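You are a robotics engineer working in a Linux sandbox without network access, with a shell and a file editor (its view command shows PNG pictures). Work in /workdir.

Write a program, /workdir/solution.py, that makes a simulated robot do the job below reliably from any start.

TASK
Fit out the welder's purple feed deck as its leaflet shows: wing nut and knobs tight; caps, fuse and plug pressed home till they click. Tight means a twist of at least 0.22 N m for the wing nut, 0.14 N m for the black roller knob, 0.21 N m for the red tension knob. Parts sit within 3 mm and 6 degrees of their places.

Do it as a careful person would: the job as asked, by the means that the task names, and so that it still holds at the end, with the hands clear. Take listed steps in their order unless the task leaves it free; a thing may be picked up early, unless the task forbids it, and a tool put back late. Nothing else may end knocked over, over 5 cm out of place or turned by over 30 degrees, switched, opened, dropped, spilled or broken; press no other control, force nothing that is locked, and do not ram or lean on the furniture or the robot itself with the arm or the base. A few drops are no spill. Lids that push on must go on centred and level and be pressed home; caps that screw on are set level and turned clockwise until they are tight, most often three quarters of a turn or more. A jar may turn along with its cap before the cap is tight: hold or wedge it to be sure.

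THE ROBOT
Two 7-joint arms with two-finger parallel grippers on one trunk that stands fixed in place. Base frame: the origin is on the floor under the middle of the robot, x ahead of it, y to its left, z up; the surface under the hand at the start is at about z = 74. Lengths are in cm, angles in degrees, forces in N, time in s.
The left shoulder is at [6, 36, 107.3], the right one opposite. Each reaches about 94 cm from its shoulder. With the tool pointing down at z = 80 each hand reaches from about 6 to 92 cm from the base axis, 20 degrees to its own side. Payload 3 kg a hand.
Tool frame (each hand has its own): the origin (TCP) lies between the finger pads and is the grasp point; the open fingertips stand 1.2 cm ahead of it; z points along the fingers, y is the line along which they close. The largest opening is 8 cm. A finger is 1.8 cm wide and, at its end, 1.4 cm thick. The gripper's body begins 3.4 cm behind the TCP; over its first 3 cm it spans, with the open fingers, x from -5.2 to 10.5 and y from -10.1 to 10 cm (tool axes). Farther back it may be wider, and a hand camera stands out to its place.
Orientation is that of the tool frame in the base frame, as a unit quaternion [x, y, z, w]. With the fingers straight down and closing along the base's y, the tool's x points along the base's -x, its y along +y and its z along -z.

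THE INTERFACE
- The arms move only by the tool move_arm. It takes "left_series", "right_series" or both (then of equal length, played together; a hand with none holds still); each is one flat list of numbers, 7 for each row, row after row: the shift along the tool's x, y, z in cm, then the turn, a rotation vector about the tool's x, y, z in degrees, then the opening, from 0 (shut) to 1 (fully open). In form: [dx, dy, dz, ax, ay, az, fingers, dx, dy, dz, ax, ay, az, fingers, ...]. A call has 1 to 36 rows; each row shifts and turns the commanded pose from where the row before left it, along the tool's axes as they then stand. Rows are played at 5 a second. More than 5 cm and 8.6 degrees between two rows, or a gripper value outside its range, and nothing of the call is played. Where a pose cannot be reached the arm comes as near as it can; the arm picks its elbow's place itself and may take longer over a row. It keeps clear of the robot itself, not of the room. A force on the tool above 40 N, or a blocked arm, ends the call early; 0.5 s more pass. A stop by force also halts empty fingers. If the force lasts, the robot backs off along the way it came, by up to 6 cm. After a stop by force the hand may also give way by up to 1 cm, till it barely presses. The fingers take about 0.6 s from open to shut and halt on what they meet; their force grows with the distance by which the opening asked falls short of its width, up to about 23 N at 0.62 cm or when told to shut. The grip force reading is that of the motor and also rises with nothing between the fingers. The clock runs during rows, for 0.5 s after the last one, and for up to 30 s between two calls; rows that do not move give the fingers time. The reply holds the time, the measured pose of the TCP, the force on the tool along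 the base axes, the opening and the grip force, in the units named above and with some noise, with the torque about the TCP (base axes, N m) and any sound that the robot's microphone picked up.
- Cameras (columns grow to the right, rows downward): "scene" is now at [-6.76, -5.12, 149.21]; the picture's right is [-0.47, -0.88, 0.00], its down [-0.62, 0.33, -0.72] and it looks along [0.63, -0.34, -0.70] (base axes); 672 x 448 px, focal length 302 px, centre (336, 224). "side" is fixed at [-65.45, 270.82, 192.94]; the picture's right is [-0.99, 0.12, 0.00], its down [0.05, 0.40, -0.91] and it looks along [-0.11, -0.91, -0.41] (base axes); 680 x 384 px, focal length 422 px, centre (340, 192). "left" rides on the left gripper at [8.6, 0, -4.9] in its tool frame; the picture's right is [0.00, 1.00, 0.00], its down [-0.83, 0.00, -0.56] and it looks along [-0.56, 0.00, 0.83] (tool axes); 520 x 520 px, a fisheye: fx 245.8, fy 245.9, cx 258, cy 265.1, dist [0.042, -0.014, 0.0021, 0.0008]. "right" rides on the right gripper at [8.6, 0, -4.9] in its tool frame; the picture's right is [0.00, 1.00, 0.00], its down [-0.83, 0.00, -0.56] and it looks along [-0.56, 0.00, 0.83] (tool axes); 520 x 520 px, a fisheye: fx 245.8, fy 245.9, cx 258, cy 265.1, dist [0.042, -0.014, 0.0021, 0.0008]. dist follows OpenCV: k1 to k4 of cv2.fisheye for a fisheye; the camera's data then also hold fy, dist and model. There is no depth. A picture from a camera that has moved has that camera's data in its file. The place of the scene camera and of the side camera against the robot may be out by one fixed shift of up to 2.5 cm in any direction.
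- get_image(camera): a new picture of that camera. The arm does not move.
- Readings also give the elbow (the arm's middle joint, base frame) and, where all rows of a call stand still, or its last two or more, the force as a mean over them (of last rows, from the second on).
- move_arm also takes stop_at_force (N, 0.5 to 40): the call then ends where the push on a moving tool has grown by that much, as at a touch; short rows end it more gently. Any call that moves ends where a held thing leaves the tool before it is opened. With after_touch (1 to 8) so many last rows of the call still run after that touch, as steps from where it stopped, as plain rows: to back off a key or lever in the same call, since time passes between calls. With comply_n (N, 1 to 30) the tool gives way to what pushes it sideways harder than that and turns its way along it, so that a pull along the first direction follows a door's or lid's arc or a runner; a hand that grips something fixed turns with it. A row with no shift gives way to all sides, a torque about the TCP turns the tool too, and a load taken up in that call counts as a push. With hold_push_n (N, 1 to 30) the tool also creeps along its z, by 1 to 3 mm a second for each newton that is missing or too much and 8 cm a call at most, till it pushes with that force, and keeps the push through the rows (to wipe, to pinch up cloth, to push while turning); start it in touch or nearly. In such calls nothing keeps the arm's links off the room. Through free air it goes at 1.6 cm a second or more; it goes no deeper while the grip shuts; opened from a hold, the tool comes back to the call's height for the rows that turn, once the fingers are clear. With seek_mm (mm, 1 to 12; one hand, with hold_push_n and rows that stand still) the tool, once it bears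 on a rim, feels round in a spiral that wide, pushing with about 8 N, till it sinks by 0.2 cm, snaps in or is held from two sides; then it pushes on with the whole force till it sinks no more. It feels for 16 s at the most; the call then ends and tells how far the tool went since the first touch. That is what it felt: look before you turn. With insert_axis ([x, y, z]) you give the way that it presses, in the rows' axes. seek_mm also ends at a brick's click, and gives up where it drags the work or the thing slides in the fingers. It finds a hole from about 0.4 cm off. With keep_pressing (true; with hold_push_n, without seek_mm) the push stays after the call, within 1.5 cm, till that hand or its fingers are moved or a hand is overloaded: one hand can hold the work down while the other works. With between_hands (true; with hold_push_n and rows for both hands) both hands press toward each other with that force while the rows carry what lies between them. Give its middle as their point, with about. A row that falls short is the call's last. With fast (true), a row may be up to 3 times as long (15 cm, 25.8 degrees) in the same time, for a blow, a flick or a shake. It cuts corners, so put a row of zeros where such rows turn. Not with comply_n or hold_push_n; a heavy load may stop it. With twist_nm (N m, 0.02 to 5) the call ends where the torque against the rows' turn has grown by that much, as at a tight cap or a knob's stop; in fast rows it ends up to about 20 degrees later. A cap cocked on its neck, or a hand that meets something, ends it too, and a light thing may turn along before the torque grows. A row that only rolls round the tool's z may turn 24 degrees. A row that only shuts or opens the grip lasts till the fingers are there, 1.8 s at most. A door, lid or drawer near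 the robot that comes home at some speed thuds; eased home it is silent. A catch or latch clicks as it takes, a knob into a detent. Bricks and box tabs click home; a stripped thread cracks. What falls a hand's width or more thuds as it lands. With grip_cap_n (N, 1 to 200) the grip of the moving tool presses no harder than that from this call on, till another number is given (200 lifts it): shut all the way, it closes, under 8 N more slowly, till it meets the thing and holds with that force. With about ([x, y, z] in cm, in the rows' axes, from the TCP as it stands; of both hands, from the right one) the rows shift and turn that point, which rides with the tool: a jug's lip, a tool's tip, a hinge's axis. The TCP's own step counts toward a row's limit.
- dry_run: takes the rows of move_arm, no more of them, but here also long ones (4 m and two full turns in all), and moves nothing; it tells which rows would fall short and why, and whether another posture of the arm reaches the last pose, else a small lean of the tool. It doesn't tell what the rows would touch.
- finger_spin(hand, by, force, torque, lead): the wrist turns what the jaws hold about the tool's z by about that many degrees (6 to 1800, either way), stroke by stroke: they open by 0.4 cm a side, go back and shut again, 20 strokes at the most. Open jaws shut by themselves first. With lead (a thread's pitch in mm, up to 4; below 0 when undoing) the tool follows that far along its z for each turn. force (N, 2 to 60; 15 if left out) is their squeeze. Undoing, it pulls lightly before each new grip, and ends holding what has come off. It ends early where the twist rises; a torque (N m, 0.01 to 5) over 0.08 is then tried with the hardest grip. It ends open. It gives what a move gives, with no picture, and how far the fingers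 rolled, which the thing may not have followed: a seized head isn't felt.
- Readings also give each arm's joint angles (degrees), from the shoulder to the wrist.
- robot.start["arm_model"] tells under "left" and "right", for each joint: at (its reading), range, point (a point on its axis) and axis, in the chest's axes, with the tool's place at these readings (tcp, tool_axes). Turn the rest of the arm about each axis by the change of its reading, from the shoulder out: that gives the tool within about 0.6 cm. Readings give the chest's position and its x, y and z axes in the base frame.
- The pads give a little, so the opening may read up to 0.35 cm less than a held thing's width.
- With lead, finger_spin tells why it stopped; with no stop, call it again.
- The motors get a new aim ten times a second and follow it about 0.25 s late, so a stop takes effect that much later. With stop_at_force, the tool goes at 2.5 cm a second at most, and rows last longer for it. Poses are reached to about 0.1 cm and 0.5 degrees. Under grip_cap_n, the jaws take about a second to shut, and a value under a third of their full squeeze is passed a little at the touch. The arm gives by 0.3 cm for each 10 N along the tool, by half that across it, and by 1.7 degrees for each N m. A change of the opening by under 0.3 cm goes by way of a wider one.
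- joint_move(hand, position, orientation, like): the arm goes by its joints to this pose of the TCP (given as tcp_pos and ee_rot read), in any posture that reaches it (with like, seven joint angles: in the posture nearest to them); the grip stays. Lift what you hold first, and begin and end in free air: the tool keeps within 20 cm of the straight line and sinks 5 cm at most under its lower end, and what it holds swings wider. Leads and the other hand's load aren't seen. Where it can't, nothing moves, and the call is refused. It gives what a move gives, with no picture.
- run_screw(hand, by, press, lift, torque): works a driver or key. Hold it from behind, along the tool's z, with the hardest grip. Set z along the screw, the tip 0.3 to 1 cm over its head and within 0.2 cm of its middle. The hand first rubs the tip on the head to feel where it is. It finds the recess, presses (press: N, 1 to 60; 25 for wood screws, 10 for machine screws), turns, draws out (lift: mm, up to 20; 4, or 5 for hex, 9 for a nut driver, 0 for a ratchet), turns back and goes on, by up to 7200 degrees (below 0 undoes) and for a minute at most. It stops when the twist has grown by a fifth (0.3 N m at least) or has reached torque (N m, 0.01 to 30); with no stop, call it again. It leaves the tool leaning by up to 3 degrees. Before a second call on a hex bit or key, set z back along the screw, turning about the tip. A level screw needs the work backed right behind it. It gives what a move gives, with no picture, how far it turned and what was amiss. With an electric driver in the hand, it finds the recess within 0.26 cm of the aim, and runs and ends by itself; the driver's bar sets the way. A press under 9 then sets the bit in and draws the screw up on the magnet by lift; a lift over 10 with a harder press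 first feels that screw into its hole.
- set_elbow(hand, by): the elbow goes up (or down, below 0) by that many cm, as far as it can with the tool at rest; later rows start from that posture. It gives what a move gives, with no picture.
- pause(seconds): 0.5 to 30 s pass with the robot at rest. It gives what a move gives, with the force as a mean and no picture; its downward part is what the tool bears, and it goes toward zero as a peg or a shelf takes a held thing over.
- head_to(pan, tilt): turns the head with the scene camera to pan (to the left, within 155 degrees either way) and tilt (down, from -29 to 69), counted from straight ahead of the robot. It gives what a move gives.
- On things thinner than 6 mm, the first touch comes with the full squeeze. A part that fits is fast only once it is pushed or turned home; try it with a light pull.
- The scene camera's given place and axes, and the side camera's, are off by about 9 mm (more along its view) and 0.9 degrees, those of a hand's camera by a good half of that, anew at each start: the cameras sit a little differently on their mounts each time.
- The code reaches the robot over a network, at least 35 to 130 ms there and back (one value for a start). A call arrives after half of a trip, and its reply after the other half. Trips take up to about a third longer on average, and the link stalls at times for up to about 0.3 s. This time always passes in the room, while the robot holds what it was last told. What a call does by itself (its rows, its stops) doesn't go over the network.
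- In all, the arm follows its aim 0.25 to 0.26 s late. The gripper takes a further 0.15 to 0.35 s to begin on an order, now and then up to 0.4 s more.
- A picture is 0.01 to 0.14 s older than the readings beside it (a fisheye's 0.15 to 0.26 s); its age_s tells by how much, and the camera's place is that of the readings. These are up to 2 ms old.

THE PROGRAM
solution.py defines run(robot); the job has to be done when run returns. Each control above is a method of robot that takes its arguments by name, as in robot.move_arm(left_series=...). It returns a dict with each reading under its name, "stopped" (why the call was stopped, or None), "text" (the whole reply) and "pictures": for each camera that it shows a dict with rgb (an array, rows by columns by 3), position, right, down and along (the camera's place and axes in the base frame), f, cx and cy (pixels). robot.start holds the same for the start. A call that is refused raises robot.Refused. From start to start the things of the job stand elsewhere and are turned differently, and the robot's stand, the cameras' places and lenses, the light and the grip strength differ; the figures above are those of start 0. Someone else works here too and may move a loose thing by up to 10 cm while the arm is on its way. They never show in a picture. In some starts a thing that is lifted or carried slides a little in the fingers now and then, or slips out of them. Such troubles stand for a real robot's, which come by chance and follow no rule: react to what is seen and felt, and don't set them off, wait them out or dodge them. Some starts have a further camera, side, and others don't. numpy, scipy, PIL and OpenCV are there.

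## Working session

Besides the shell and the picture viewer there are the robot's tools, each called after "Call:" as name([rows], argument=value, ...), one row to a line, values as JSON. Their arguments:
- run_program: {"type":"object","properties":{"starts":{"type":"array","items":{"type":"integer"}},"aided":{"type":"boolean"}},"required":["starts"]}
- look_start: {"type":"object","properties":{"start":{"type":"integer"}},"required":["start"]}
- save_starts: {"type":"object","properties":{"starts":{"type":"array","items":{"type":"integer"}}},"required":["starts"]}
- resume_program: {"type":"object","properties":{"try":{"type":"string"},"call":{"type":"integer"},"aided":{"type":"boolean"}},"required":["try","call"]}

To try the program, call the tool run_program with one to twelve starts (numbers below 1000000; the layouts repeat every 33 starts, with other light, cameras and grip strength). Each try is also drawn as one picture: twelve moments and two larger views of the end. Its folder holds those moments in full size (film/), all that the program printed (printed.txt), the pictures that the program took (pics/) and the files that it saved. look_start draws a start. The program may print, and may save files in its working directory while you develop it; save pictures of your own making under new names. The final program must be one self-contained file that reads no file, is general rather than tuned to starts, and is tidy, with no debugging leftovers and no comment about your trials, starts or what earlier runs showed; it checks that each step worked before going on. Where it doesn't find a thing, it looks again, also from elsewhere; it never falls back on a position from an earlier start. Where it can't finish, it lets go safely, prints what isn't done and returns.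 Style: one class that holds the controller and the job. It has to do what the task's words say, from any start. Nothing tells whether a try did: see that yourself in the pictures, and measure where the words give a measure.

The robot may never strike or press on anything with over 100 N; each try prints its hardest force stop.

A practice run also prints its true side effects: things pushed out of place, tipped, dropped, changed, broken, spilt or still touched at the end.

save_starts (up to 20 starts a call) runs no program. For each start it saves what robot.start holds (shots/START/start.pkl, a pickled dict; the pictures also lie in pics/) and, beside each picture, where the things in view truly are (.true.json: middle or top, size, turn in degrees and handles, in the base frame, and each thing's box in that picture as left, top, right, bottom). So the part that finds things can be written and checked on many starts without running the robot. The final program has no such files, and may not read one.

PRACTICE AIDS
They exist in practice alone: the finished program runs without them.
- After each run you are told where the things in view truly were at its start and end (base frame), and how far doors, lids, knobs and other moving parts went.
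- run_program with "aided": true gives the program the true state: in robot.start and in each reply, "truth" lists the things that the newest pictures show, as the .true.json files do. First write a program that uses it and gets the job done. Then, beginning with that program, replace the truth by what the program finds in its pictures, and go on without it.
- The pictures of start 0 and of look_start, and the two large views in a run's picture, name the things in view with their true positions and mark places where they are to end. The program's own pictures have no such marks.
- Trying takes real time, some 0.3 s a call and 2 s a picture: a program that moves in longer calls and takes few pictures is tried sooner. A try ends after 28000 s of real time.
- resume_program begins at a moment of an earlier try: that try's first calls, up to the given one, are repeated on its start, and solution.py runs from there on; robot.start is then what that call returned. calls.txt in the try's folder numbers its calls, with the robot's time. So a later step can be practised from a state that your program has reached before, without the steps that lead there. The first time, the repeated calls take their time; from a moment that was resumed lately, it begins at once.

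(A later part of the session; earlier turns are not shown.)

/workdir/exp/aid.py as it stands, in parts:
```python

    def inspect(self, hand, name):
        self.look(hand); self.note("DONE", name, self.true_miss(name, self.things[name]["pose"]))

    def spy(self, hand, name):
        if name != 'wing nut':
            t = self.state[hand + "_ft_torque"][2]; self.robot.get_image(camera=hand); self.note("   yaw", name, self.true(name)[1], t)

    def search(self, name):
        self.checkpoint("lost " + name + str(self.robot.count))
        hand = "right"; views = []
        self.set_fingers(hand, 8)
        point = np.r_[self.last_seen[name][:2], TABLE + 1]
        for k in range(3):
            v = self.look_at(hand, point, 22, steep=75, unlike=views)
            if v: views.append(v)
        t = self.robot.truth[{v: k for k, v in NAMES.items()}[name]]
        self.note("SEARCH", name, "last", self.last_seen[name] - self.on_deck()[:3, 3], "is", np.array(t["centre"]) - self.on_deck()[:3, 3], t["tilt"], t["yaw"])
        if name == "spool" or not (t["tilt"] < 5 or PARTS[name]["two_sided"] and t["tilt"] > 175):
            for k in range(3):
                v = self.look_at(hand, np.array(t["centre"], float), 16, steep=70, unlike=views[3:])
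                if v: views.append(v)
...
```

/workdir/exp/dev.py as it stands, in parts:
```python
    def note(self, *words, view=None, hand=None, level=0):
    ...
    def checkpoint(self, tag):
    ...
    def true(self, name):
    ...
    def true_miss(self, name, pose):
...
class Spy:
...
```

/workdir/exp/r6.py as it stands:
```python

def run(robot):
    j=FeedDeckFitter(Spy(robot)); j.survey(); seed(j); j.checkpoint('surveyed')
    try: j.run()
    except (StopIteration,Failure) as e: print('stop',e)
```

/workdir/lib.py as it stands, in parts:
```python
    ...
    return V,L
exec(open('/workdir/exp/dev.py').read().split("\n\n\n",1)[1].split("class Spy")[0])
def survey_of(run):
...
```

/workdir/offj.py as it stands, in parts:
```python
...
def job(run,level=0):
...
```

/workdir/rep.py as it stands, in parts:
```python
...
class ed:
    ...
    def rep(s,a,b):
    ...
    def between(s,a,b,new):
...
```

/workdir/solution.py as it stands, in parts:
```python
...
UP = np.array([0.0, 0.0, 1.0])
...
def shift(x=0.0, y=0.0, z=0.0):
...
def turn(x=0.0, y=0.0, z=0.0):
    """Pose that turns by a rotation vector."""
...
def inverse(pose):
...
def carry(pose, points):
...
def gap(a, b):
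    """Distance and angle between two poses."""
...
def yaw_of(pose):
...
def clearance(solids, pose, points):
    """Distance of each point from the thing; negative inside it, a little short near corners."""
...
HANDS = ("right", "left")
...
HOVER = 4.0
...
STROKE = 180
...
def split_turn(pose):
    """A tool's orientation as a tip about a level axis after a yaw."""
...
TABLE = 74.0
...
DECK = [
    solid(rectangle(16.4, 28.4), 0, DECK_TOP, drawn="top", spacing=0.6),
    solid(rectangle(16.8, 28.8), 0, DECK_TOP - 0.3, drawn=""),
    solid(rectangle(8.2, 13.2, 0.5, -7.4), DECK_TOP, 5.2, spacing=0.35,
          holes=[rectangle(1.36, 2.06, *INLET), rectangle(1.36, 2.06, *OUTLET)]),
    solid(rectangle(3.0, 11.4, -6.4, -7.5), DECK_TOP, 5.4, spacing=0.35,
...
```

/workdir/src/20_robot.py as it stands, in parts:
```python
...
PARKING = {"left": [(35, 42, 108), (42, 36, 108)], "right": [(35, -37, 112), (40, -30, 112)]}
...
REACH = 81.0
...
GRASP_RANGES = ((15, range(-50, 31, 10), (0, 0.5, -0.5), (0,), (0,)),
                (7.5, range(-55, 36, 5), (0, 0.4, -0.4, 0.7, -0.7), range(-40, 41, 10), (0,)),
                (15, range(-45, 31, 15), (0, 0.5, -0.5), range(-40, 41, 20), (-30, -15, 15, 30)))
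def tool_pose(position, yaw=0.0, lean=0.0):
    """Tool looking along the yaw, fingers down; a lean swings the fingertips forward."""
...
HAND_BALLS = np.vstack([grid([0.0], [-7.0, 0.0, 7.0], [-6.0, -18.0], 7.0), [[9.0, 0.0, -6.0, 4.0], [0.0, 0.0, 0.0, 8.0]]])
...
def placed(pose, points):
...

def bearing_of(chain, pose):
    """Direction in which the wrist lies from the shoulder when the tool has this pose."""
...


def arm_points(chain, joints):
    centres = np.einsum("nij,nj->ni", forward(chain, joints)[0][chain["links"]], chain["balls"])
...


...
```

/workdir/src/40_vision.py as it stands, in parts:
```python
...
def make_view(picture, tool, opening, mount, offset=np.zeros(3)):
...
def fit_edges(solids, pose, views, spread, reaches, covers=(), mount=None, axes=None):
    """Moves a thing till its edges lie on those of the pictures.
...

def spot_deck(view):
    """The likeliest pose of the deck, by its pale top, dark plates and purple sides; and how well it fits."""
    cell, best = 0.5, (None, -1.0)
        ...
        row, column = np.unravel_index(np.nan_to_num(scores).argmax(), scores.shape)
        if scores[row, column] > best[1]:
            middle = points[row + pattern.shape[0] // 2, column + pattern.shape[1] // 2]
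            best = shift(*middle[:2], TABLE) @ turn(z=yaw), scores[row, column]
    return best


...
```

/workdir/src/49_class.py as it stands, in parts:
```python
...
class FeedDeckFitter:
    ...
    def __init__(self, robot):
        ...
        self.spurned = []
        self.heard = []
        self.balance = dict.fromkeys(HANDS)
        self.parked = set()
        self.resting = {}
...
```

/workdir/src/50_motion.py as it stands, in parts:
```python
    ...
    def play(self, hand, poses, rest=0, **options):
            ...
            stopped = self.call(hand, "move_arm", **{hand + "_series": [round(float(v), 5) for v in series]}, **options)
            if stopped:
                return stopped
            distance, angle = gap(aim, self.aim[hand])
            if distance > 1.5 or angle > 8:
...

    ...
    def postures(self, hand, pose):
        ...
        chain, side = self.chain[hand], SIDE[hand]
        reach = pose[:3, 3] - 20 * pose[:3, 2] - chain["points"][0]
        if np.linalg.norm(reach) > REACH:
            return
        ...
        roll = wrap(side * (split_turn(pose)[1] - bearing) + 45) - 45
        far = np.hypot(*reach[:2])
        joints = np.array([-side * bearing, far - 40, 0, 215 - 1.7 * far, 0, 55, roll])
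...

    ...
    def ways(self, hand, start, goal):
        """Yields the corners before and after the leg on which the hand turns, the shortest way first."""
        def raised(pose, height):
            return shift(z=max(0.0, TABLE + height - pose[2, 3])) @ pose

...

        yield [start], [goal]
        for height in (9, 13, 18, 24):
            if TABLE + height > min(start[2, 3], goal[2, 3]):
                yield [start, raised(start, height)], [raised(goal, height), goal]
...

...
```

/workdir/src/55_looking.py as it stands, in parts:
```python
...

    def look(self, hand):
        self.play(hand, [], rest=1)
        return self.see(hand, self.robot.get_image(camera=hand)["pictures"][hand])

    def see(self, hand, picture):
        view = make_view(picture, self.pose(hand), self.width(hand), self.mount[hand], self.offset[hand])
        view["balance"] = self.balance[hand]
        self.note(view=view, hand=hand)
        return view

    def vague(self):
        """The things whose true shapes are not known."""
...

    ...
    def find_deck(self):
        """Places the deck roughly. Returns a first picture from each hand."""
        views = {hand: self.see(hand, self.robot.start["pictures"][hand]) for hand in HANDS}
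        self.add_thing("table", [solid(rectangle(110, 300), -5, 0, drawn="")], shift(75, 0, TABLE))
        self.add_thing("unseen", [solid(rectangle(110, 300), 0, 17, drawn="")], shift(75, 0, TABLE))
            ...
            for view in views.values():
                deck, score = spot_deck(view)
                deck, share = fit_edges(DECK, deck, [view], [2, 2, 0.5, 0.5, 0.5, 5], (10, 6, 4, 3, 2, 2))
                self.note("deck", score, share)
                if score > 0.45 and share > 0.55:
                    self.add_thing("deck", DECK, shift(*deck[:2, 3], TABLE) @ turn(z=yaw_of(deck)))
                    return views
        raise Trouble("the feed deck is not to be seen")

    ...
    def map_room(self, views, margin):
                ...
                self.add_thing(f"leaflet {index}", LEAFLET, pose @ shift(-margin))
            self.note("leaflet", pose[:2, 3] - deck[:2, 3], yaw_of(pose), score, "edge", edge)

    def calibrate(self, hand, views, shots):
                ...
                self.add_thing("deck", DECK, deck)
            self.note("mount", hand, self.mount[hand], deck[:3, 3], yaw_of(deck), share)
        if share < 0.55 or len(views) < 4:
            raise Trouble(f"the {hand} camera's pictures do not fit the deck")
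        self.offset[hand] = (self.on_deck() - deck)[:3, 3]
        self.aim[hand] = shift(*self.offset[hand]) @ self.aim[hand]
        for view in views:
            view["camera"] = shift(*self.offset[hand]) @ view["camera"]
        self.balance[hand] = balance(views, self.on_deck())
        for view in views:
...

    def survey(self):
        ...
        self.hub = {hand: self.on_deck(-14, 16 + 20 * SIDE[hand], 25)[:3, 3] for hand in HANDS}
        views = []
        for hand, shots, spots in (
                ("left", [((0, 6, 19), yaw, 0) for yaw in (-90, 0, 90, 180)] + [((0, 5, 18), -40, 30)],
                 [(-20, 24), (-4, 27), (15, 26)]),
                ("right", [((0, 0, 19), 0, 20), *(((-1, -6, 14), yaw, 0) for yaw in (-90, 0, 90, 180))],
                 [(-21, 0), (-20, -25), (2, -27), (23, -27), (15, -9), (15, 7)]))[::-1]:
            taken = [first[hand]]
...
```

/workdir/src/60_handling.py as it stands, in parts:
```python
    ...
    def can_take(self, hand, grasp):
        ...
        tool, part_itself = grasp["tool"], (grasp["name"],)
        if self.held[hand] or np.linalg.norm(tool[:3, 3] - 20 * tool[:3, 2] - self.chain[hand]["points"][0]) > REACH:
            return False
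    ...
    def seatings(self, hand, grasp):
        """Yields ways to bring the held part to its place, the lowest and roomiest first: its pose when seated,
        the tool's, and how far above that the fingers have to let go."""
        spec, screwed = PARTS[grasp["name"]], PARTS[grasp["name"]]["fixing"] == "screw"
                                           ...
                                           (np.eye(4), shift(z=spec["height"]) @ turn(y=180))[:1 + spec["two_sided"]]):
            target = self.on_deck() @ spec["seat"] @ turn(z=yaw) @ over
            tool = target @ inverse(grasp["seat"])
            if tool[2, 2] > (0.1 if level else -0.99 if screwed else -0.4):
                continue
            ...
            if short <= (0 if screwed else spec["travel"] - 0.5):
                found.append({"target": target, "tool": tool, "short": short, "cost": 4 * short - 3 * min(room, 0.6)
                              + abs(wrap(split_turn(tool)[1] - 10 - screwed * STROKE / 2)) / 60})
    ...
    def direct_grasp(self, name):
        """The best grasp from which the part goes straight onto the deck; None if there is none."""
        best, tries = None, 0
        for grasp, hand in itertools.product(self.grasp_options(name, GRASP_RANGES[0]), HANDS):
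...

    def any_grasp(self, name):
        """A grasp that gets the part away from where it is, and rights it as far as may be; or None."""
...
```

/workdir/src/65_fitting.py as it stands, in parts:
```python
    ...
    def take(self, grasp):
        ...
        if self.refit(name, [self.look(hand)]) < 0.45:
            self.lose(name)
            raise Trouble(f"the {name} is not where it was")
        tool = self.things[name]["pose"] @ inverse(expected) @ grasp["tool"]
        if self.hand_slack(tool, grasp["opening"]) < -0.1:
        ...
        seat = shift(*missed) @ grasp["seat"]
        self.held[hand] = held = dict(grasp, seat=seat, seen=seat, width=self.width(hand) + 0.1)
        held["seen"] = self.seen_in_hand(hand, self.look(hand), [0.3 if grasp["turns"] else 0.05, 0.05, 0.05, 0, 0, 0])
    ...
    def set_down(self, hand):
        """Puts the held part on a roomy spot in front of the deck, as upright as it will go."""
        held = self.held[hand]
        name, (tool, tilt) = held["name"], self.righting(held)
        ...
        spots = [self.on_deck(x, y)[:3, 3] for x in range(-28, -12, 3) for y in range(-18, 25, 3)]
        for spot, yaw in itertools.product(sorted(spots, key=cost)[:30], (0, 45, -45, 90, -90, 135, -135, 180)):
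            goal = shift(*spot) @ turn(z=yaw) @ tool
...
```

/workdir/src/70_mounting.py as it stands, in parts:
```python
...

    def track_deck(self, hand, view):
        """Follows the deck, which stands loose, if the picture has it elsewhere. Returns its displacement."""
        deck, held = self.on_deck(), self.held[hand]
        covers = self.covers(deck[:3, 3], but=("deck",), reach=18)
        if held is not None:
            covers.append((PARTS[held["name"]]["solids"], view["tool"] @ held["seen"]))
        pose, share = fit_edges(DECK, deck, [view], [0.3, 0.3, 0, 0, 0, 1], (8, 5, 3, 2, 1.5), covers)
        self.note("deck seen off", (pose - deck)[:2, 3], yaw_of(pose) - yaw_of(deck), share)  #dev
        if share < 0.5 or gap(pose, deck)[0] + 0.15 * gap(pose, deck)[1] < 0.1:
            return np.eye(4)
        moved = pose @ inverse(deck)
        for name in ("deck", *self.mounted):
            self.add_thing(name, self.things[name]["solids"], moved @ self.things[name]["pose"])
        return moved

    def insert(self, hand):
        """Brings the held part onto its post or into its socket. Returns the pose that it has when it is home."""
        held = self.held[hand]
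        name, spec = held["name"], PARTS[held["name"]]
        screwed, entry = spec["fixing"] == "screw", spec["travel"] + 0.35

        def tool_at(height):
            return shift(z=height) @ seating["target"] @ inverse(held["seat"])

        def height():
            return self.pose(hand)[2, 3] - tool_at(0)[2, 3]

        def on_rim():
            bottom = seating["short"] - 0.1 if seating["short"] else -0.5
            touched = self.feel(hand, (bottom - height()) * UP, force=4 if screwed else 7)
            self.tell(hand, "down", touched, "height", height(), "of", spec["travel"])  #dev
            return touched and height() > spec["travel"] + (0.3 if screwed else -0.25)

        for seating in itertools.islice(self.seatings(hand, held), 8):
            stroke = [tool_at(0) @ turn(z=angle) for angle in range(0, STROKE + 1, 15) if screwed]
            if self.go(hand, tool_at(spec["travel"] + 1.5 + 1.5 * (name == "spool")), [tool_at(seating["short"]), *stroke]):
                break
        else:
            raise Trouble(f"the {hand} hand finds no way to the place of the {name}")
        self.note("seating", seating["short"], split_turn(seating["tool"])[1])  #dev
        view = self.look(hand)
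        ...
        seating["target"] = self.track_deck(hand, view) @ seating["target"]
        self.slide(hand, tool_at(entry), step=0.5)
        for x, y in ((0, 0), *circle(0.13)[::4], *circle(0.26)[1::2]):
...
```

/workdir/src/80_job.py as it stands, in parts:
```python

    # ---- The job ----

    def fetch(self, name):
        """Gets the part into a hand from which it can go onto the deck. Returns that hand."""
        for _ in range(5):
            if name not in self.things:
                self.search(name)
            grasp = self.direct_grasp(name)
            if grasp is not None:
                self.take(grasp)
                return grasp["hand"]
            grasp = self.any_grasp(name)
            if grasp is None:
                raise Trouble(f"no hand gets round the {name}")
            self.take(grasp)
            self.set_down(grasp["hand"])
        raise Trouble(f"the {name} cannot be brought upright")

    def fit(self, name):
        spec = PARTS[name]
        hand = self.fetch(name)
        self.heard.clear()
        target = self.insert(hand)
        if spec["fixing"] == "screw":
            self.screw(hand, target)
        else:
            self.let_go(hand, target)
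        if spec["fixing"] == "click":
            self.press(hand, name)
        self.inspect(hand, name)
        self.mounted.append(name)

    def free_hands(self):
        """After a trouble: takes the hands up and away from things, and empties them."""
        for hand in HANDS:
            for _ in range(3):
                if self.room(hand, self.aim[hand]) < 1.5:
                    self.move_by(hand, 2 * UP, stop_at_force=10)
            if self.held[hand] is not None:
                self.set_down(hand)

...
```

```bash
cd /workdir && grep -h "deck seen off" data/027_*/log.txt | awk '{print $NF}' | sort -n | head -8 | tr '\n' ' '; grep -h " refit " data/027_*/log.txt | sed 's/.*refit \([a-z ]*\).*share \([0-9.]*\).*/\2 \1/' | sort -n | head -12 | tr '\n' ';'
python3 - <<'E'
from rep import ed
with ed('src/49_class.py') as f:
    f.rep("        self.heard = []\n","        self.heard = []\n        self.bumps = 0\n")
with ed('src/50_motion.py') as f:
    f.rep('''        yield [start], [goal]
        for height in (9, 13, 18, 24):
            if TABLE + height > min(start[2, 3], goal[2, 3]):''','''        if not self.bumps:
            yield [start], [goal]
        for height in (9, 13, 18, 24)[self.bumps:]:
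            if self.bumps or TABLE + height > min(start[2, 3], goal[2, 3]):''')
    f.rep('''the shortest way first."""''','''the shortest way first.
        With each bump into something the low ways are given up."""''')
    f.rep('''            if stopped:
                raise Trouble(f"the {hand} arm was stopped on its way''','''            if stopped:
                self.bumps += 1
                raise Trouble(f"the {hand} arm was stopped on its way''')
with ed('src/55_looking.py') as f:
    f.rep('''                deck, score = spot_deck(view)
                deck, share = fit_edges(DECK, deck, [view], [2, 2, 0.5, 0.5, 0.5, 5], (10, 6, 4, 3, 2, 2))
                self.note("deck", score, share)
                if score > 0.45 and share > 0.55:
                    self.add_thing("deck", DECK, shift(*deck[:2, 3], TABLE) @ turn(z=yaw_of(deck)))
                    return views
''','''                deck = spot_deck(view)
                if deck is not None:
                    self.add_thing("deck", DECK, deck)
                    return views
''')
    f.rep('self.note(view=view, hand=hand)','self.note(view=view, hand=hand)  #dev')
    f.rep('"edge", edge)','"edge", edge)  #dev')
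    f.rep('yaw_of(deck), share)','yaw_of(deck), share)  #dev')
    f.rep('''        views = []
        for hand, shots, spots in (
                ("left", [((0, 6, 19), yaw, 0) for yaw in (-90, 0, 90, 180)] + [((0, 5, 18), -40, 30)],
                 [(-20, 24), (-4, 27), (15, 26)]),
                ("right", [((0, 0, 19), 0, 20), *(((-1, -6, 14), yaw, 0) for yaw in (-90, 0, 90, 180))],
                 [(-21, 0), (-20, -25), (2, -27), (23, -27), (15, -9), (15, 7)]))[::-1]:''','''        views = []
        for hand, shots, spots in (
                ("right", [((0, 0, 19), 0, 20), *(((-1, -6, 14), yaw, 0) for yaw in (-90, 0, 90, 180))],
                 [(-21, 0), (-20, -25), (2, -27), (23, -27), (15, -9), (15, 7)]),
                ("left", [((0, 6, 19), yaw, 0) for yaw in (-90, 0, 90, 180)] + [((0, 5, 18), -40, 30)],
                 [(-20, 24), (-4, 27), (15, 26)])):''')
with ed('src/40_vision.py') as f:
    f.rep('''def spot_deck(view):
    """The likeliest pose of the deck, by its pale top, dark plates and purple sides; and how well it fits."""''','''def spot_deck(view):
    """The pose of the deck, by its pale top, dark plates and purple sides; None if the picture does not show it."""''')
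    f.rep('''scores[row, column]
    return best
''','''scores[row, column]
    deck, share = fit_edges(DECK, best[0], [view], [2, 2, 0.5, 0.5, 0.5, 5], (10, 6, 4, 3, 2, 2))
    return shift(*deck[:2, 3], TABLE) @ turn(z=yaw_of(deck)) if best[1] > 0.4 and share > 0.5 else None
''')
with ed('src/60_handling.py') as f:
    f.rep('''the lowest and roomiest first: its pose when seated,
        the tool's, and how far above that the fingers have to let go."""''','''the lowest and roomiest first: its pose on the deck,
        the tool's pose, and how far above that the fingers have to let go."""''')
    f.rep('''            target = self.on_deck() @ spec["seat"] @ turn(z=yaw) @ over
            tool = target @ inverse(grasp["seat"])''','''            place = spec["seat"] @ turn(z=yaw) @ over
            tool = self.on_deck() @ place @ inverse(grasp["seat"])''')
    f.rep('{"target": target, "tool"','{"place": place, "tool"')
with ed('src/65_fitting.py') as f:
    f.rep('''        self.lose(name)
        if self.width(hand) < 0.3''','''        rest = self.things[name]["pose"]
        self.lose(name)
        if self.width(hand) < 0.3''')
    f.rep("dict(grasp, seat=seat, seen=seat,","dict(grasp, seat=seat, seen=seat, rest=rest,")
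    f.rep('''as upright as it will go."""''','''as upright as it will go.
        The spool goes back where it stood, as does a part for which there is no spot."""''')
    f.between("        for spot, yaw in itertools.product(sorted(spots","        self.lose(name)\n\n" if False else None,'''        goals = [shift(*spot) @ turn(z=yaw) @ tool for spot in sorted(spots, key=cost)[:30]
                 for yaw in (0, 45, -45, 90, -90, 135, -135, 180) if name != "spool"]
        roomy = (goal for goal in goals if self.hand_slack(goal, held["width"] + 1, ("table",), self.load(hand)) > 0.8)
        for goal in itertools.chain(roomy, [held["rest"] @ inverse(held["seat"])]):
            if self.go(hand, shift(z=HOVER) @ goal, [goal]):
                break
        else:
            raise Trouble(f"there is no spot to set the {name} down")
        floor = carry(goal @ held["seat"], PARTS[name]["corners"])[:, 2].min()
        self.check_hold(hand, self.look(hand))
        self.move_by(hand, (floor + 0.6 - carry(self.held_pose(hand), PARTS[name]["corners"])[:, 2].min()) * UP, step=0.5)
        self.feel(hand, -1.2 * UP, force=3)
        self.let_go(hand, self.held_pose(hand))
        self.lose(name)
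''')
with ed('src/70_mounting.py') as f:
    f.between("    def track_deck","    def insert",'''    def track_deck(self, hand, view):
        """Follows the deck, which stands loose, if the picture has it a little off. Returns whether it shows the deck."""
        deck = self.on_deck()
        covers = self.covers(deck[:3, 3], but=("deck",), reach=18)
        covers.append((PARTS[self.held[hand]["name"]]["solids"], view["tool"] @ self.held[hand]["seen"]))
        pose, share = fit_edges(DECK, deck, [view], [0.3, 0.3, 0, 0, 0, 1], (8, 5, 3, 2, 1.5), covers)
        self.note("deck seen off", (pose - deck)[:2, 3], yaw_of(pose) - yaw_of(deck), share)  #dev
        if share > 0.5 and gap(pose, deck)[0] + 0.15 * gap(pose, deck)[1] > 0.1:
            self.move_deck(pose)
        return share > 0.35

    def move_deck(self, pose):
        moved = pose @ inverse(self.on_deck())
        for name in ("deck", *self.mounted):
            self.add_thing(name, self.things[name]["solids"], moved @ self.things[name]["pose"])

    def approach(self, hand):
        """Takes the held part over its place and has a look at both. Returns the way in which it is to be seated."""
        held = self.held[hand]
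        name, spec = held["name"], PARTS[held["name"]]
        for again in (False, True):
            for seating in itertools.islice(self.seatings(hand, held), 8):
                tool = seating["tool"]
                stroke = [tool @ turn(z=angle) for angle in range(0, STROKE + 1, 15) if spec["fixing"] == "screw"]
                if self.go(hand, shift(z=spec["travel"] + 1.5 + 1.5 * (name == "spool")) @ tool,
                           [shift(z=seating["short"]) @ tool, *stroke]):
                    break
            else:
                raise Trouble(f"the {hand} hand finds no way to the place of the {name}")
            self.note("seating", seating["short"], split_turn(seating["tool"])[1])  #dev
            view = self.look(hand)
            self.check_hold(hand, view)
            if self.track_deck(hand, view) or again:
                return seating
            view = self.look_at(hand, self.on_deck(0, 0, 13.5)[:3, 3], 24, steep=70)
            deck = view and spot_deck(view)
            if deck is not None and gap(deck, self.on_deck())[0] > 0.4:
                self.move_deck(deck)

''')
    f.between("        for seating in itertools.islice(self.seatings(hand, held), 8):\n            stroke","        self.slide(hand, tool_at(entry)","")
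    f.rep('''spec["travel"] + 0.35

''','''spec["travel"] + 0.35
        seating = self.approach(hand)
        target = self.on_deck() @ seating["place"]

''')
    f.s=f.s.replace('seating["target"]','target')
    f.s+='''
    def inspect(self, hand, name):
        """Checks by sight that a part sits on its seat, from more sides if one picture leaves a doubt."""
        spec, seat, views = PARTS[name], self.things[name]["pose"], [self.look(hand)]
        height, merit = self.height_on_post(name, seat, views)
        if height > 0.25 or merit < 0.45:
            self.note("DOUBT", name, height, merit)  #dev
            views += self.look_round(carry(seat, [0, 0, spec["height"]]) + 0.3 * UP, 13 + spec["radius"], 2, but=(name, "deck"))
            height, merit = self.height_on_post(name, seat, views)
        self.note("DONE", name, height, merit, self.true_miss(name, seat))  #dev
        if spec["fixing"] != "loose":
            if height > 0.35 and merit > LIKELY:
                raise Failure(f"the {name} is fast but sits too high")
        elif merit < 0.35:
            self.lose(name)
            raise Trouble(f"the {name} is not on its seat")
        elif height > 0.25:
            self.add_thing(name, spec["solids"], shift(z=height) @ seat)
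            raise Trouble(f"the {name} has not gone down onto its seat")
'''
open('src/80_job.py','w').write('''
    # ---- The job ----

    def neighbours(self, name):
        """The loose parts that stand close to this one, the nearest first."""
        middle = carry(self.things[name]["pose"], PARTS[name]["middle"])[None]
        away = {other: clearance(self.things[other]["solids"], self.things[other]["pose"], middle)[0]
                for other in PARTS if other in self.things and other not in (name, "spool", *self.mounted)}
        return [other for other in sorted(away, key=away.get) if away[other] < 5 + PARTS[name]["radius"]]

    def fetch(self, name):
        """Gets the part into a hand from which it can go onto the deck, if need be by first setting it,
        or what stands in its way, down elsewhere. Returns that hand."""
        for _ in range(6):
            if name not in self.things:
                self.search(name)
            grasp = self.direct_grasp(name)
            if grasp is not None:
                self.take(grasp)
                return grasp["hand"]
            grasp = next(filter(None, map(self.any_grasp, [name, *self.neighbours(name)])), None)
            if grasp is None:
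                self.lose(name)
                self.spurned.clear()
                raise Trouble(f"no hand gets round the {name}")
            self.take(grasp)
            self.set_down(grasp["hand"])
            self.search(grasp["name"])
        raise Trouble(f"the {name} cannot be brought upright")

    def fit(self, name):
        spec = PARTS[name]
        hand = self.fetch(name)
        self.heard.clear()
        target = self.insert(hand)
        if spec["fixing"] == "screw":
            self.screw(hand, target)
        else:
            self.let_go(hand, target)
        if spec["fixing"] == "click":
            self.press(hand, name)
        self.inspect(hand, name)
        self.mounted.append(name)

    def free_hands(self):
        """Takes the hands up and away from things, and empties them."""
        for hand in HANDS:
            for _ in range(3):
                if self.room(hand, self.aim[hand]) < 1.5:
                    self.move_by(hand, 2 * UP, stop_at_force=10)
            if self.held[hand] is not None:
                self.set_down(hand)

    def persist(self, step, *arguments, attempts=8):
        """Does a step, and after a trouble begins it anew."""
        self.bumps = 0
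        for attempt in range(attempts):
            try:
                if attempt:
                    self.free_hands()
                return step(*arguments)
            except (Trouble, self.robot.Refused) as trouble:
                self.note("TROUBLE", trouble)  #dev
                print(f"Trying again: {trouble}.")
        raise Failure("the troubles do not end")

    def withdraw(self):
        self.free_hands()
        for hand in HANDS:
            self.park(hand)

    def run(self):
        try:
            if "deck" not in self.things:  #dev
                self.find_parts(self.persist(self.survey, attempts=3))  #dedent
                self.checkpoint("surveyed")  #dev
            for name in PARTS:
                if name in self.mounted:  #dev
                    continue  #dev
                self.persist(self.fit, name)
                self.checkpoint(name)  #dev
        except Failure as failure:
            self.note("FAILURE", failure)  #dev
            print(f"Giving up: {failure}.")
        try:
            self.persist(self.withdraw, attempts=3)
        except Failure:
            print("The hands could not be taken to their rest.")
        left = [name for name in PARTS if name not in self.mounted]
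        print("Not done: " + ", ".join(left) + "." if left else "All parts are fitted.")
''')
with ed('src/55_looking.py') as f:
    f.rep('''        self.add_thing("table",''','''        self.things.clear()
        self.add_thing("table",''')
    f.rep('''        views = {hand: self.see(hand, self.robot.start["pictures"][hand]) for hand in HANDS}
''','''        views = {hand: self.look(hand) for hand in HANDS}
''')
    f.between("    def look(self","    def vague",'''    def look(self, hand):
        self.play(hand, [], rest=1)
        picture = self.robot.get_image(camera=hand)["pictures"][hand]
        view = make_view(picture, self.pose(hand), self.width(hand), self.mount[hand], self.offset[hand])
        view["balance"] = self.balance[hand]
        self.note(view=view, hand=hand)  #dev
        return view

''')
    f.rep('''        self.offset[hand] = (self.on_deck() - deck)[:3, 3]
        self.aim[hand] = shift(*self.offset[hand]) @ self.aim[hand]
        for view in views:
            view["camera"] = shift(*self.offset[hand]) @ view["camera"]
''','''        correction = (self.on_deck() - deck)[:3, 3]
        self.offset[hand] = self.offset[hand] + correction
        self.aim[hand] = shift(*correction) @ self.aim[hand]
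        for view in views:
            view["camera"] = shift(*correction) @ view["camera"]
''')
open('exp/aid.py','w').write('''
    def spy(self, hand, name):
        if name != 'wing nut' and self.robot.truth:
            t = self.state[hand + "_ft_torque"][2]; self.robot.get_image(camera=hand); self.note("   yaw", name, self.true(name)[1], t)
''')
open('exp/r6.py','w').write('''

def run(robot):
    FeedDeckFitter(Spy(robot)).run()
''')
with ed('exp/dev.py') as f:
    f.rep("self.heard = []\n","self.heard = []; self.bumps = 0\n")
E
./build.sh exp/aid.py exp/dev.py exp/r6.py && python3 -m pyflakes solution.py 2>&1 | head; sed -n '/def insert/,/def roll/p' src/70_mounting.py | head -32; timeout 280 python3 t35.py -1 027_start19 027_start5 && timeout 250 python3 t15.py 027_start19 027_start5
```

```text
0.63 0.66 0.70 0.72 0.74 0.75 0.75 0.76 0.01 drive roller ;0.63 wing nut ;0.65 green cap ;0.66 brake washer ;0.67 black knob ;0.68 brake washer ;0.70 brake washer ;0.70 brake washer ;0.70 outlet guide ;0.71 wing nut ;0.72 brake washer ;0.72 green cap ;
python3.13: No module named pyflakes
    def insert(self, hand):
        """Brings the held part onto its post or into its socket. Returns the pose that it has when it is home."""
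        held = self.held[hand]
        name, spec = held["name"], PARTS[held["name"]]
        screwed, entry = spec["fixing"] == "screw", spec["travel"] + 0.35
        seating = self.approach(hand)
        target = self.on_deck() @ seating["place"]

        def tool_at(height):
            return shift(z=height) @ target @ inverse(held["seat"])

        def height():
            return self.pose(hand)[2, 3] - tool_at(0)[2, 3]

        def on_rim():
            bottom = seating["short"] - 0.1 if seating["short"] else -0.5
            touched = self.feel(hand, (bottom - height()) * UP, force=4 if screwed else 7)
            self.tell(hand, "down", touched, "height", height(), "of", spec["travel"])  #dev
            return touched and height() > spec["travel"] + (0.3 if screwed else -0.25)

        self.slide(hand, tool_at(entry), step=0.5)
        for x, y in ((0, 0), *circle(0.13)[::4], *circle(0.26)[1::2]):
            self.settle(hand, shift(x, y) @ tool_at(entry), within=0.03)
            self.tell(hand, "over", (inverse(target) @ self.held_pose(hand))[:3, 3])  #dev
            if not on_rim():
                return target
            if seating["short"] <= 1 and not screwed and not (x or y):
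                self.play(hand, [], rest=5, hold_push_n=2, seek_mm=2.5, insert_axis=(-self.aim[hand][2, :3]).tolist())
                self.tell(hand, "SEEK", "height", height(), (inverse(target) @ self.held_pose(hand))[:3, 3])  #dev
                if height() < spec["travel"] - 0.25:
                    self.move_by(hand, max(0.0, seating["short"] - height()) * UP)
                    return target
027_start19 31s missing [] low {'spool': 0.64, 'fuse': 0.63} off {} [(np.float64(0.8358050847457628), array([ -7.49, -31.01,  -0.  ]))]
027_start5 38s missing [] low {'yellow cap': 0.65, 'fuse': 0.59, 'green cap': 0.58} off {} [(np.float64(0.8263736263736263), array([ -7.51, -31.01,   0.  ]))]
19 bra:r-10/2.8(21s) spo:l/3.9(33s) spo:r/0.3(5s) col:r20 win:l inl:r*10 idl:r/0.2(9s) fus:r*s(4s) 80
5 bra:r-10/2.8(19s) spo:r/3.9(44s) spo:r/0.5(11s) inl:r-10 out:r30t idl:r/0.2(13s) fus:r30/0.1 95
```

```bash
cd /workdir && cat > t40.py <<'E'
from offj import *
import cProfile,pstats
j=FeedDeckFitter.__new__(FeedDeckFitter); j.__dict__.update(pickle.load(open(f'data/027_start5/found.pkl','rb'))); j.spurned=[]
for h in HANDS:
    q=next(j.postures(h,tool_pose(PARKING[h][0]))); j.resting[h]=np.vstack([arm_points(j.chain[h],q),placed(tool_pose(PARKING[h][0]),HAND_BALLS)])
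j.add_thing('brake washer',PARTS['brake washer']['solids'],j.on_deck()@PARTS['brake washer']['seat'])
cProfile.run("j.direct_grasp('spool')",'/tmp/p'); pstats.Stats('/tmp/p').sort_stats('cumtime').print_stats(9)
E
timeout 200 python3 t40.py | tail -16 | cut -c1-130; cat > /tmp/m.py <<'E'
import sys; sys.path.insert(0,'/workdir')
from offj import *
import resource
j,V,A=job('027_start19',-1); del A; print(resource.getrusage(0).ru_maxrss/1e3); j.find_parts(V); print(resource.getrusage(0).ru_maxrss/1e3)
E
python3 /tmp/m.py; free -m; echo $OMP_NUM_THREADS $OPENBLAS_NUM_THREADS; nproc
```

```text
   Ordered by: cumulative time
   List reduced from 125 to 9 due to restriction <9>

   ncalls  tottime  percall  cumtime  percall filename:lineno(function)
        1    0.000    0.000   63.887   63.887 {built-in method builtins.exec}
        1    0.000    0.000   63.887   63.887 <string>:1(<module>)
        1    0.003    0.003   63.887   63.887 cls:638(direct_grasp)
  267/183    0.001    0.000   62.675    0.342 {built-in method builtins.next}
      108    0.269    0.002   61.253    0.567 cls:598(seatings)
    10731    0.173    0.000   55.338    0.005 cls:137(hand_slack)
56625/7295    0.187    0.000   55.182    0.008 {built-in method builtins.min}
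    13576    0.386    0.000   55.093    0.004 cls:613(<genexpr>)
    10918    7.118    0.001   52.027    0.005 cls:123(slack)


268.852
357.064
               total        used        free      shared  buff/cache   available
Mem:            3984         339        3589          13         280        3645
Swap:              0           0           0

2
```

```bash
cd /workdir && python3 - <<'E'
from rep import ed
with ed('src/60_handling.py') as f:
    f.between("        best, tries = None, 0","    def any_grasp",'''        spec, best, tried = PARTS[name], None, {}
        for grasp, hand in itertools.product(self.grasp_options(name, GRASP_RANGES[0]), HANDS):
            cost = grasp["cost"] + 40 * (hand == "left") * (name != "spool")
            key = hand, *np.round(grasp["seat"][:3, 0 if spec["period"] else 2:], 1).ravel()
            if best and cost > best["cost"] or len(tried) > (15 if best else 70) or tried.get(key, True) is None \\
                    or spec["fixing"] == "screw" and not grasp["plain"] or not self.can_take(hand, grasp):
                continue
            if key not in tried:
                tried[key] = next((seating["short"] for seating in self.seatings(hand, grasp)), None)
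            if tried[key] is not None:
                cost += 8 * grasp["tight"] + 10 * min(tried[key], 1.0) + tried[key]
                if best is None or cost < best["cost"]:
                    best = dict(grasp, hand=hand, cost=cost)
        return best

''')
    f.rep('''if tool[2, 2] > (0.1 if level else -0.99 if screwed else -0.4):''','''if tool[2, 2] > (0.1 if level else -0.99 if screwed else -0.4) or too_far(self.chain[hand], tool):''')
    f.rep('''np.linalg.norm(tool[:3, 3] - 20 * tool[:3, 2] - self.chain[hand]["points"][0]) > REACH:''','''too_far(self.chain[hand], tool):''')
with ed('src/20_robot.py') as f:
    f.between("def bearing_of","def arm_points",'''def wrist_reach(chain, pose):
    """Where the wrist lies from the shoulder when the tool has this pose."""
    return pose[:3, 3] - 20 * pose[:3, 2] - chain["points"][0]


def too_far(chain, pose):
    return np.linalg.norm(wrist_reach(chain, pose)) > REACH


def bearing_of(chain, pose):
    reach = wrist_reach(chain, pose)
    return np.degrees(np.arctan2(reach[1], reach[0]))


''')
with ed('src/50_motion.py') as f:
    f.rep('''        reach = pose[:3, 3] - 20 * pose[:3, 2] - chain["points"][0]
        if np.linalg.norm(reach) > REACH:''','''        if too_far(chain, pose):''')
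    f.rep("np.hypot(*reach[:2])","np.hypot(*wrist_reach(chain, pose)[:2])")
E
timeout 300 python3 t15.py 027_start19 027_start5 && ./build.sh exp/aid.py exp/dev.py exp/r6.py
```

```text
19 bra:r-10/2.8(28s) spo:l/3.9(8s) spo:r/0.3(7s) col:r20(7s) win:l inl:r*10 idl:r/0.2(5s) fus:r*s(7s) 78
5 bra:r-10/2.8(34s) spo:r/3.9(14s) spo:r/0.5(11s) inl:r-10 out:r30t idl:r/0.2(6s) fus:r30/0.1 85
```

Call:
run_program(starts=[20,21,22,23,24,25], aided=true)

```text
start 20: the program ran to its end; ended at 1280 s after 769 calls; force stops 0; side effects: none; picture: runs/029_start20/film.png
truly, at the start (base frame, cm): brake washer middle [58.0, 8.6, 75.5], turned -87.0 degrees; blue wire spool middle [64.3, 4.5, 79.5], turned -90.0 degrees; spool washer middle [58.5, 0.8, 75.5], turned -93.0 degrees; spool collar middle [49.4, -28.7, 74.7], turned 94.0 degrees; drive roller middle [52.7, -48.4, 74.6], turned -33.0 degrees; inlet guide middle [79.4, -36.7, 75.6], turned -87.0 degrees; outlet guide middle [58.4, -44.1, 75.6], turned -109.0 degrees; pressure arm middle [90.0, -42.4, 75.3], turned 97.0 degrees; idler bearing middle [78.4, -19.1, 74.4], turned -68.0 degrees; wing nut middle [50.0, -7.7, 75.2], turned -36.0 degrees; black roller knob middle [63.7, -46.4, 74.9], turned -155.0 degrees; yellow bearing cap middle [81.5, -23.3, 74.6], turned 158.0 degrees; green pivot cap middle [83.5, -37.8, 74.6], turned 118.0 degrees; red tension knob middle [81.4, -9.5, 75.3], turned -113.0 degrees; orange fuse middle [72.3, -44.0, 75.3], turned 174.0 degrees; polarity plug middle [87.0, -52.5, 75.8], turned -37.0 degrees
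truly, at the end (base frame, cm): blue wire spool middle [65.2, -12.7, 82.4], turned 2.0 degrees; spool washer middle [65.1, -12.7, 84.8], turned -139.0 degrees; spool collar middle [65.1, -12.7, 85.7], turned 108.0 degrees; drive roller middle [63.5, -28.4, 80.6], turned 0.0 degrees; inlet guide middle [64.9, -24.6, 79.6], turned 90.0 degrees; outlet guide middle [64.9, -32.4, 79.6], turned -90.0 degrees; pressure arm middle [66.9, -28.5, 80.5], turned -90.0 degrees; wing nut middle [65.2, -12.8, 87.6], turned 164.0 degrees; black roller knob middle [63.4, -28.5, 82.1], turned -50.0 degrees; green pivot cap middle [67.4, -23.5, 80.9], turned 103.0 degrees; red tension knob middle [67.4, -33.5, 81.5], turned -50.0 degrees; orange fuse middle [58.2, -24.8, 79.3], turned -90.0 degrees; polarity plug middle [58.2, -31.4, 80.0], turned 90.0 degrees; stop pin middle [57.7, 31.0, 76.9], turned -90.0 degrees; stop pin middle [57.7, 25.8, 76.9], turned -90.0 degrees; stop pin middle [62.9, 31.0, 76.9], turned -90.0 degrees
Trying again: the wing nut slipped out of the fingers.
Trying again: the outlet guide slipped out of the fingers.
Trying again: the right arm was stopped on its way (stopped (right hand): the held thing left the tool; the commanded pose is now the measured one).
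Trying again: the pressure arm slipped out of the fingers.
Trying again: the right arm was stopped on its way (stopped in row 1 (right hand): the held thing left the tool; the commanded pose is now the measured one).
All parts are fitted.

start 21: the program ran to its end; ended at 1350 s after 833 calls; force stops 0; side effects: none; picture: runs/029_start21/film.png
truly, at the start (base frame, cm): brake washer middle [58.2, 8.5, 75.5], turned -90.0 degrees; blue wire spool middle [64.3, 4.5, 79.5], turned -90.0 degrees; spool washer middle [58.2, 2.7, 75.5], turned -78.0 degrees; spool collar middle [78.0, -7.0, 74.7], turned 35.0 degrees; drive roller middle [68.4, -56.3, 74.6], turned -69.0 degrees; inlet guide middle [62.8, -46.9, 75.6], turned 165.0 degrees; outlet guide middle [47.6, -35.2, 75.6], turned 5.0 degrees; pressure arm middle [73.2, -46.5, 75.3], turned -91.0 degrees; idler bearing middle [92.9, -49.7, 74.4], turned -173.0 degrees; wing nut middle [71.9, 6.6, 75.2], turned -143.0 degrees; black roller knob middle [80.9, -49.8, 74.9], turned -82.0 degrees; yellow bearing cap middle [55.7, -48.0, 74.6], turned -114.0 degrees; green pivot cap middle [41.9, -43.0, 74.6], turned 21.0 degrees; red tension knob middle [80.5, -25.4, 75.3], turned 80.0 degrees; orange fuse middle [89.5, -42.7, 75.3], turned -50.0 degrees; polarity plug middle [62.9, -42.0, 75.8], turned 111.0 degrees
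truly, at the end (base frame, cm): blue wire spool middle [65.2, -12.9, 82.4], turned 3.0 degrees; spool washer middle [65.2, -12.8, 84.8], turned -3.0 degrees; spool collar middle [65.2, -12.8, 85.7], turned 65.0 degrees; drive roller middle [63.5, -28.5, 80.6], turned 3.0 degrees; inlet guide middle [65.0, -24.6, 79.6], turned 90.0 degrees; outlet guide middle [65.0, -32.4, 79.6], turned 90.0 degrees; pressure arm middle [66.9, -28.5, 80.5], turned -90.0 degrees; idler bearing middle [66.3, -28.5, 80.6], turned -139.0 degrees; wing nut middle [65.2, -12.8, 87.6], turned -18.0 degrees; black roller knob middle [63.5, -28.5, 82.1], turned 73.0 degrees; green pivot cap middle [67.5, -23.5, 80.9], turned 6.0 degrees; red tension knob middle [67.4, -33.5, 81.5], turned -165.0 degrees; orange fuse middle [58.3, -24.8, 79.3], turned -90.0 degrees; polarity plug middle [58.2, -31.4, 80.0], turned -90.0 degrees; stop pin middle [57.7, 31.0, 76.9], turned -90.0 degrees; stop pin middle [57.7, 25.8, 76.9], turned -90.0 degrees
Trying again: the wing nut slipped out of the fingers.
Trying again: the right arm was stopped on its way (stopped in row 1 (right hand): the held thing left the tool; the commanded pose is now the measured one).
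Trying again: the outlet guide slipped out of the fingers.
Trying again: the right arm was stopped on its way (stopped in row 1 (right hand): the held thing left the tool; the commanded pose is now the measured one).
All parts are fitted.

start 22: the program ran to its end; ended at 995 s after 576 calls; force stops 0; side effects: none; picture: runs/029_start22/film.png
truly, at the start (base frame, cm): brake washer middle [58.3, 13.5, 75.5], turned -90.0 degrees; blue wire spool middle [64.3, 9.5, 79.5], turned -90.0 degrees; spool washer middle [57.6, 6.8, 75.5], turned -88.0 degrees; spool collar middle [76.8, 6.0, 74.7], turned -88.0 degrees; drive roller middle [75.2, -36.2, 74.6], turned -33.0 degrees; inlet guide middle [54.6, -46.0, 75.6], turned 28.0 degrees; outlet guide middle [51.4, -18.8, 75.6], turned 130.0 degrees; pressure arm middle [89.9, -46.5, 75.3], turned -118.0 degrees; idler bearing middle [77.7, -16.3, 74.4], turned 16.0 degrees; wing nut middle [38.6, 6.0, 75.2], turned -128.0 degrees; black roller knob middle [60.9, -42.1, 74.9], turned 69.0 degrees; yellow bearing cap middle [63.1, -34.7, 74.6], turned -154.0 degrees; green pivot cap middle [39.3, -42.9, 74.6], turned 23.0 degrees; red tension knob middle [75.6, -46.7, 75.3], turned -168.0 degrees; orange fuse middle [77.8, -11.4, 75.3], turned 31.0 degrees; polarity plug middle [77.3, -26.9, 75.8], turned -39.0 degrees
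truly, at the end (base frame, cm): blue wire spool middle [65.2, -7.7, 82.4], turned 1.0 degrees; spool washer middle [65.1, -7.8, 84.8], turned -13.0 degrees; spool collar middle [65.2, -7.8, 85.7], turned -73.0 degrees; drive roller middle [63.5, -23.5, 80.6], turned 0.0 degrees; inlet guide middle [65.0, -19.6, 79.6], turned -90.0 degrees; outlet guide middle [65.0, -27.4, 79.6], turned -90.0 degrees; pressure arm middle [89.9, -46.5, 75.3], turned -118.0 degrees; idler bearing middle [77.7, -16.3, 74.4], turned 16.0 degrees; wing nut middle [65.2, -7.8, 87.6], turned -18.0 degrees; black roller knob middle [63.5, -23.5, 82.1], turned -174.0 degrees; green pivot cap middle [39.3, -42.9, 74.6], turned 23.0 degrees; red tension knob middle [75.6, -46.7, 75.3], turned -168.0 degrees; orange fuse middle [77.8, -11.4, 75.3], turned 31.0 degrees; polarity plug middle [77.3, -26.9, 75.8], turned -39.0 degrees; stop pin middle [57.7, 36.0, 76.9], turned -90.0 degrees; stop pin middle [57.7, 30.8, 76.9], turned -90.0 degrees
Trying again: no hand gets round the pressure arm.
Trying again: no hand gets round the pressure arm.
Trying again: no hand gets round the pressure arm.
Trying again: no hand gets round the pressure arm.
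Trying again: no hand gets round the pressure arm.
Trying again: no hand gets round the pressure arm.
Trying again: no hand gets round the pressure arm.
Trying again: no hand gets round the pressure arm.
Giving up: the troubles do not end.
Not done: pressure arm, idler bearing, green cap, yellow cap, red knob, fuse, plug.

start 23: the program ran to its end; ended at 1473 s after 845 calls; force stops 0; side effects: none; picture: runs/029_start23/film.png
truly, at the start (base frame, cm): brake washer middle [53.2, 3.5, 75.5], turned -90.0 degrees; blue wire spool middle [59.3, -0.5, 79.5], turned -90.0 degrees; spool washer middle [53.2, -4.0, 75.5], turned -90.0 degrees; spool collar middle [68.7, -1.7, 74.7], turned 124.0 degrees; drive roller middle [50.3, -45.7, 74.6], turned -96.0 degrees; inlet guide middle [64.5, -54.0, 75.6], turned -122.0 degrees; outlet guide middle [60.0, -50.9, 75.6], turned -109.0 degrees; pressure arm middle [82.5, -54.2, 75.3], turned 111.0 degrees; idler bearing middle [62.1, -61.5, 74.4], turned 149.0 degrees; wing nut middle [69.5, 5.3, 75.2], turned 15.0 degrees; black roller knob middle [69.6, -57.2, 74.9], turned -169.0 degrees; yellow bearing cap middle [39.4, -27.5, 74.6], turned 13.0 degrees; green pivot cap middle [73.9, -37.8, 74.6], turned -162.0 degrees; red tension knob middle [66.3, -47.3, 75.3], turned 67.0 degrees; orange fuse middle [72.4, -42.2, 75.3], turned -52.0 degrees; polarity plug middle [74.4, -46.1, 75.8], turned -24.0 degrees
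truly, at the end (base frame, cm): blue wire spool middle [60.2, -17.7, 82.4], turned 2.0 degrees; spool washer middle [60.2, -17.8, 84.8], turned -18.0 degrees; spool collar middle [60.2, -17.8, 85.7], turned 138.0 degrees; drive roller middle [58.5, -33.5, 80.6], turned -90.0 degrees; inlet guide middle [60.0, -29.6, 79.6], turned -90.0 degrees; outlet guide middle [60.0, -37.4, 79.6], turned -90.0 degrees; pressure arm middle [61.9, -33.5, 80.5], turned -90.0 degrees; idler bearing middle [61.3, -33.5, 80.6], turned -135.0 degrees; wing nut middle [60.2, -17.8, 87.6], turned 163.0 degrees; black roller knob middle [58.5, -33.5, 82.1], turned -2.0 degrees; yellow bearing cap middle [39.4, -27.5, 74.6], turned 13.0 degrees; red tension knob middle [66.3, -47.3, 75.3], turned 67.0 degrees; orange fuse middle [72.4, -42.2, 75.3], turned -52.0 degrees; polarity plug middle [74.4, -46.1, 75.8], turned -24.0 degrees; stop pin middle [52.7, 26.0, 76.9], turned -90.0 degrees; stop pin middle [52.7, 20.8, 76.9], turned -90.0 degrees
Trying again: the idler bearing is not on its seat.
Trying again: no hand gets round the idler bearing.
Trying again: no hand gets round the idler bearing.
Trying again: the right arm finds no way to its rest.
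Trying again: the right arm finds no way to its rest.
Trying again: the idler bearing is not where it was.
Trying again: the right arm was stopped on its way (it fell short).
Trying again: the idler bearing is not where it was.
Giving up: the troubles do not end.
Not done: idler bearing, green cap, yellow cap, red knob, fuse, plug.

start 24: the program ran to its end; ended at 1560 s after 1041 calls; force stops 0; side effects: none; picture: runs/029_start24/film.png
truly, at the start (base frame, cm): brake washer middle [58.2, 13.5, 75.5], turned -90.0 degrees; blue wire spool middle [64.3, 9.5, 79.5], turned -90.0 degrees; spool washer middle [58.6, 5.8, 75.5], turned -89.0 degrees; spool collar middle [45.4, 9.6, 74.7], turned 88.0 degrees; drive roller middle [76.7, -20.6, 74.6], turned 115.0 degrees; inlet guide middle [83.8, -27.0, 75.6], turned 131.0 degrees; outlet guide middle [41.2, -37.6, 75.6], turned 23.0 degrees; pressure arm middle [45.7, -17.6, 75.3], turned -85.0 degrees; idler bearing middle [70.1, -35.0, 74.4], turned 43.0 degrees; wing nut middle [46.2, -2.3, 75.2], turned -17.0 degrees; black roller knob middle [75.8, -39.9, 74.9], turned 26.0 degrees; yellow bearing cap middle [81.1, -46.2, 74.6], turned 39.0 degrees; green pivot cap middle [83.6, -31.4, 74.6], turned 118.0 degrees; red tension knob middle [81.7, -38.1, 75.3], turned 109.0 degrees; orange fuse middle [47.2, -37.7, 75.3], turned 26.0 degrees; polarity plug middle [64.8, -45.3, 75.8], turned 109.0 degrees
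truly, at the end (base frame, cm): blue wire spool middle [65.2, -7.8, 82.4], turned 2.0 degrees; spool washer middle [65.2, -7.9, 84.8], turned -75.0 degrees; spool collar middle [65.3, -7.8, 85.7], turned 103.0 degrees; drive roller middle [63.5, -23.5, 80.6], turned 90.0 degrees; inlet guide middle [65.0, -19.6, 79.6], turned -90.0 degrees; outlet guide middle [64.9, -27.4, 79.6], turned 90.0 degrees; pressure arm middle [66.9, -23.5, 80.5], turned -90.0 degrees; wing nut middle [65.2, -7.8, 87.6], turned 95.0 degrees; black roller knob middle [63.5, -23.5, 82.1], turned 132.0 degrees; green pivot cap middle [67.5, -18.5, 80.9], turned 73.0 degrees; red tension knob middle [67.5, -28.5, 81.5], turned -142.0 degrees; orange fuse middle [58.3, -19.8, 79.3], turned 90.0 degrees; polarity plug middle [58.3, -26.4, 80.0], turned -90.0 degrees; stop pin middle [57.7, 36.0, 76.9], turned -90.0 degrees; stop pin middle [57.7, 30.8, 76.9], turned -90.0 degrees; stop pin middle [57.7, 25.6, 76.9], turned -90.0 degrees
Trying again: the right arm finds no way to its rest.
All parts are fitted.

start 25: the program ran to its end; ended at 1304 s after 837 calls; force stops 0; side effects: none; picture: runs/029_start25/film.png
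truly, at the start (base frame, cm): brake washer middle [53.2, 8.5, 75.5], turned -90.0 degrees; blue wire spool middle [59.3, 4.5, 79.5], turned -90.0 degrees; spool washer middle [53.2, 1.0, 75.5], turned -90.0 degrees; spool collar middle [69.8, 11.1, 74.7], turned 153.0 degrees; drive roller middle [45.4, -23.3, 74.6], turned -52.0 degrees; inlet guide middle [73.4, -53.1, 75.6], turned -88.0 degrees; outlet guide middle [72.0, -33.8, 75.6], turned 108.0 degrees; pressure arm middle [65.4, -48.5, 75.3], turned -93.0 degrees; idler bearing middle [54.0, -45.1, 74.4], turned -162.0 degrees; wing nut middle [73.2, -19.8, 75.2], turned -127.0 degrees; black roller knob middle [39.2, -32.4, 74.9], turned -165.0 degrees; yellow bearing cap middle [60.1, -47.0, 74.6], turned -77.0 degrees; green pivot cap middle [74.8, -38.5, 74.6], turned -147.0 degrees; red tension knob middle [48.8, -43.8, 75.3], turned 76.0 degrees; orange fuse middle [38.8, -45.3, 75.3], turned -92.0 degrees; polarity plug middle [73.6, -47.4, 75.8], turned 38.0 degrees
truly, at the end (base frame, cm): blue wire spool middle [60.2, -12.8, 82.4], turned -1.0 degrees; spool washer middle [60.2, -12.9, 84.8], turned -16.0 degrees; spool collar middle [60.2, -12.9, 85.7], turned 92.0 degrees; drive roller middle [58.3, -28.5, 80.6], turned -1.0 degrees; inlet guide middle [59.9, -24.6, 79.6], turned 90.0 degrees; outlet guide middle [59.8, -32.4, 79.6], turned -90.0 degrees; pressure arm middle [61.8, -28.6, 80.5], turned -91.0 degrees; wing nut middle [60.2, -12.9, 87.6], turned -18.0 degrees; black roller knob middle [58.4, -28.5, 82.1], turned -59.0 degrees; green pivot cap middle [62.4, -23.6, 80.9], turned -163.0 degrees; red tension knob middle [62.3, -33.6, 81.5], turned -175.0 degrees; orange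 fuse middle [53.2, -24.8, 79.3], turned -91.0 degrees; polarity plug middle [53.1, -31.4, 80.0], turned 90.0 degrees; stop pin middle [52.7, 31.0, 76.9], turned -90.0 degrees; stop pin middle [52.7, 25.8, 76.9], turned -90.0 degrees; stop pin middle [57.9, 31.0, 76.9], turned -90.0 degrees
All parts are fitted.
```

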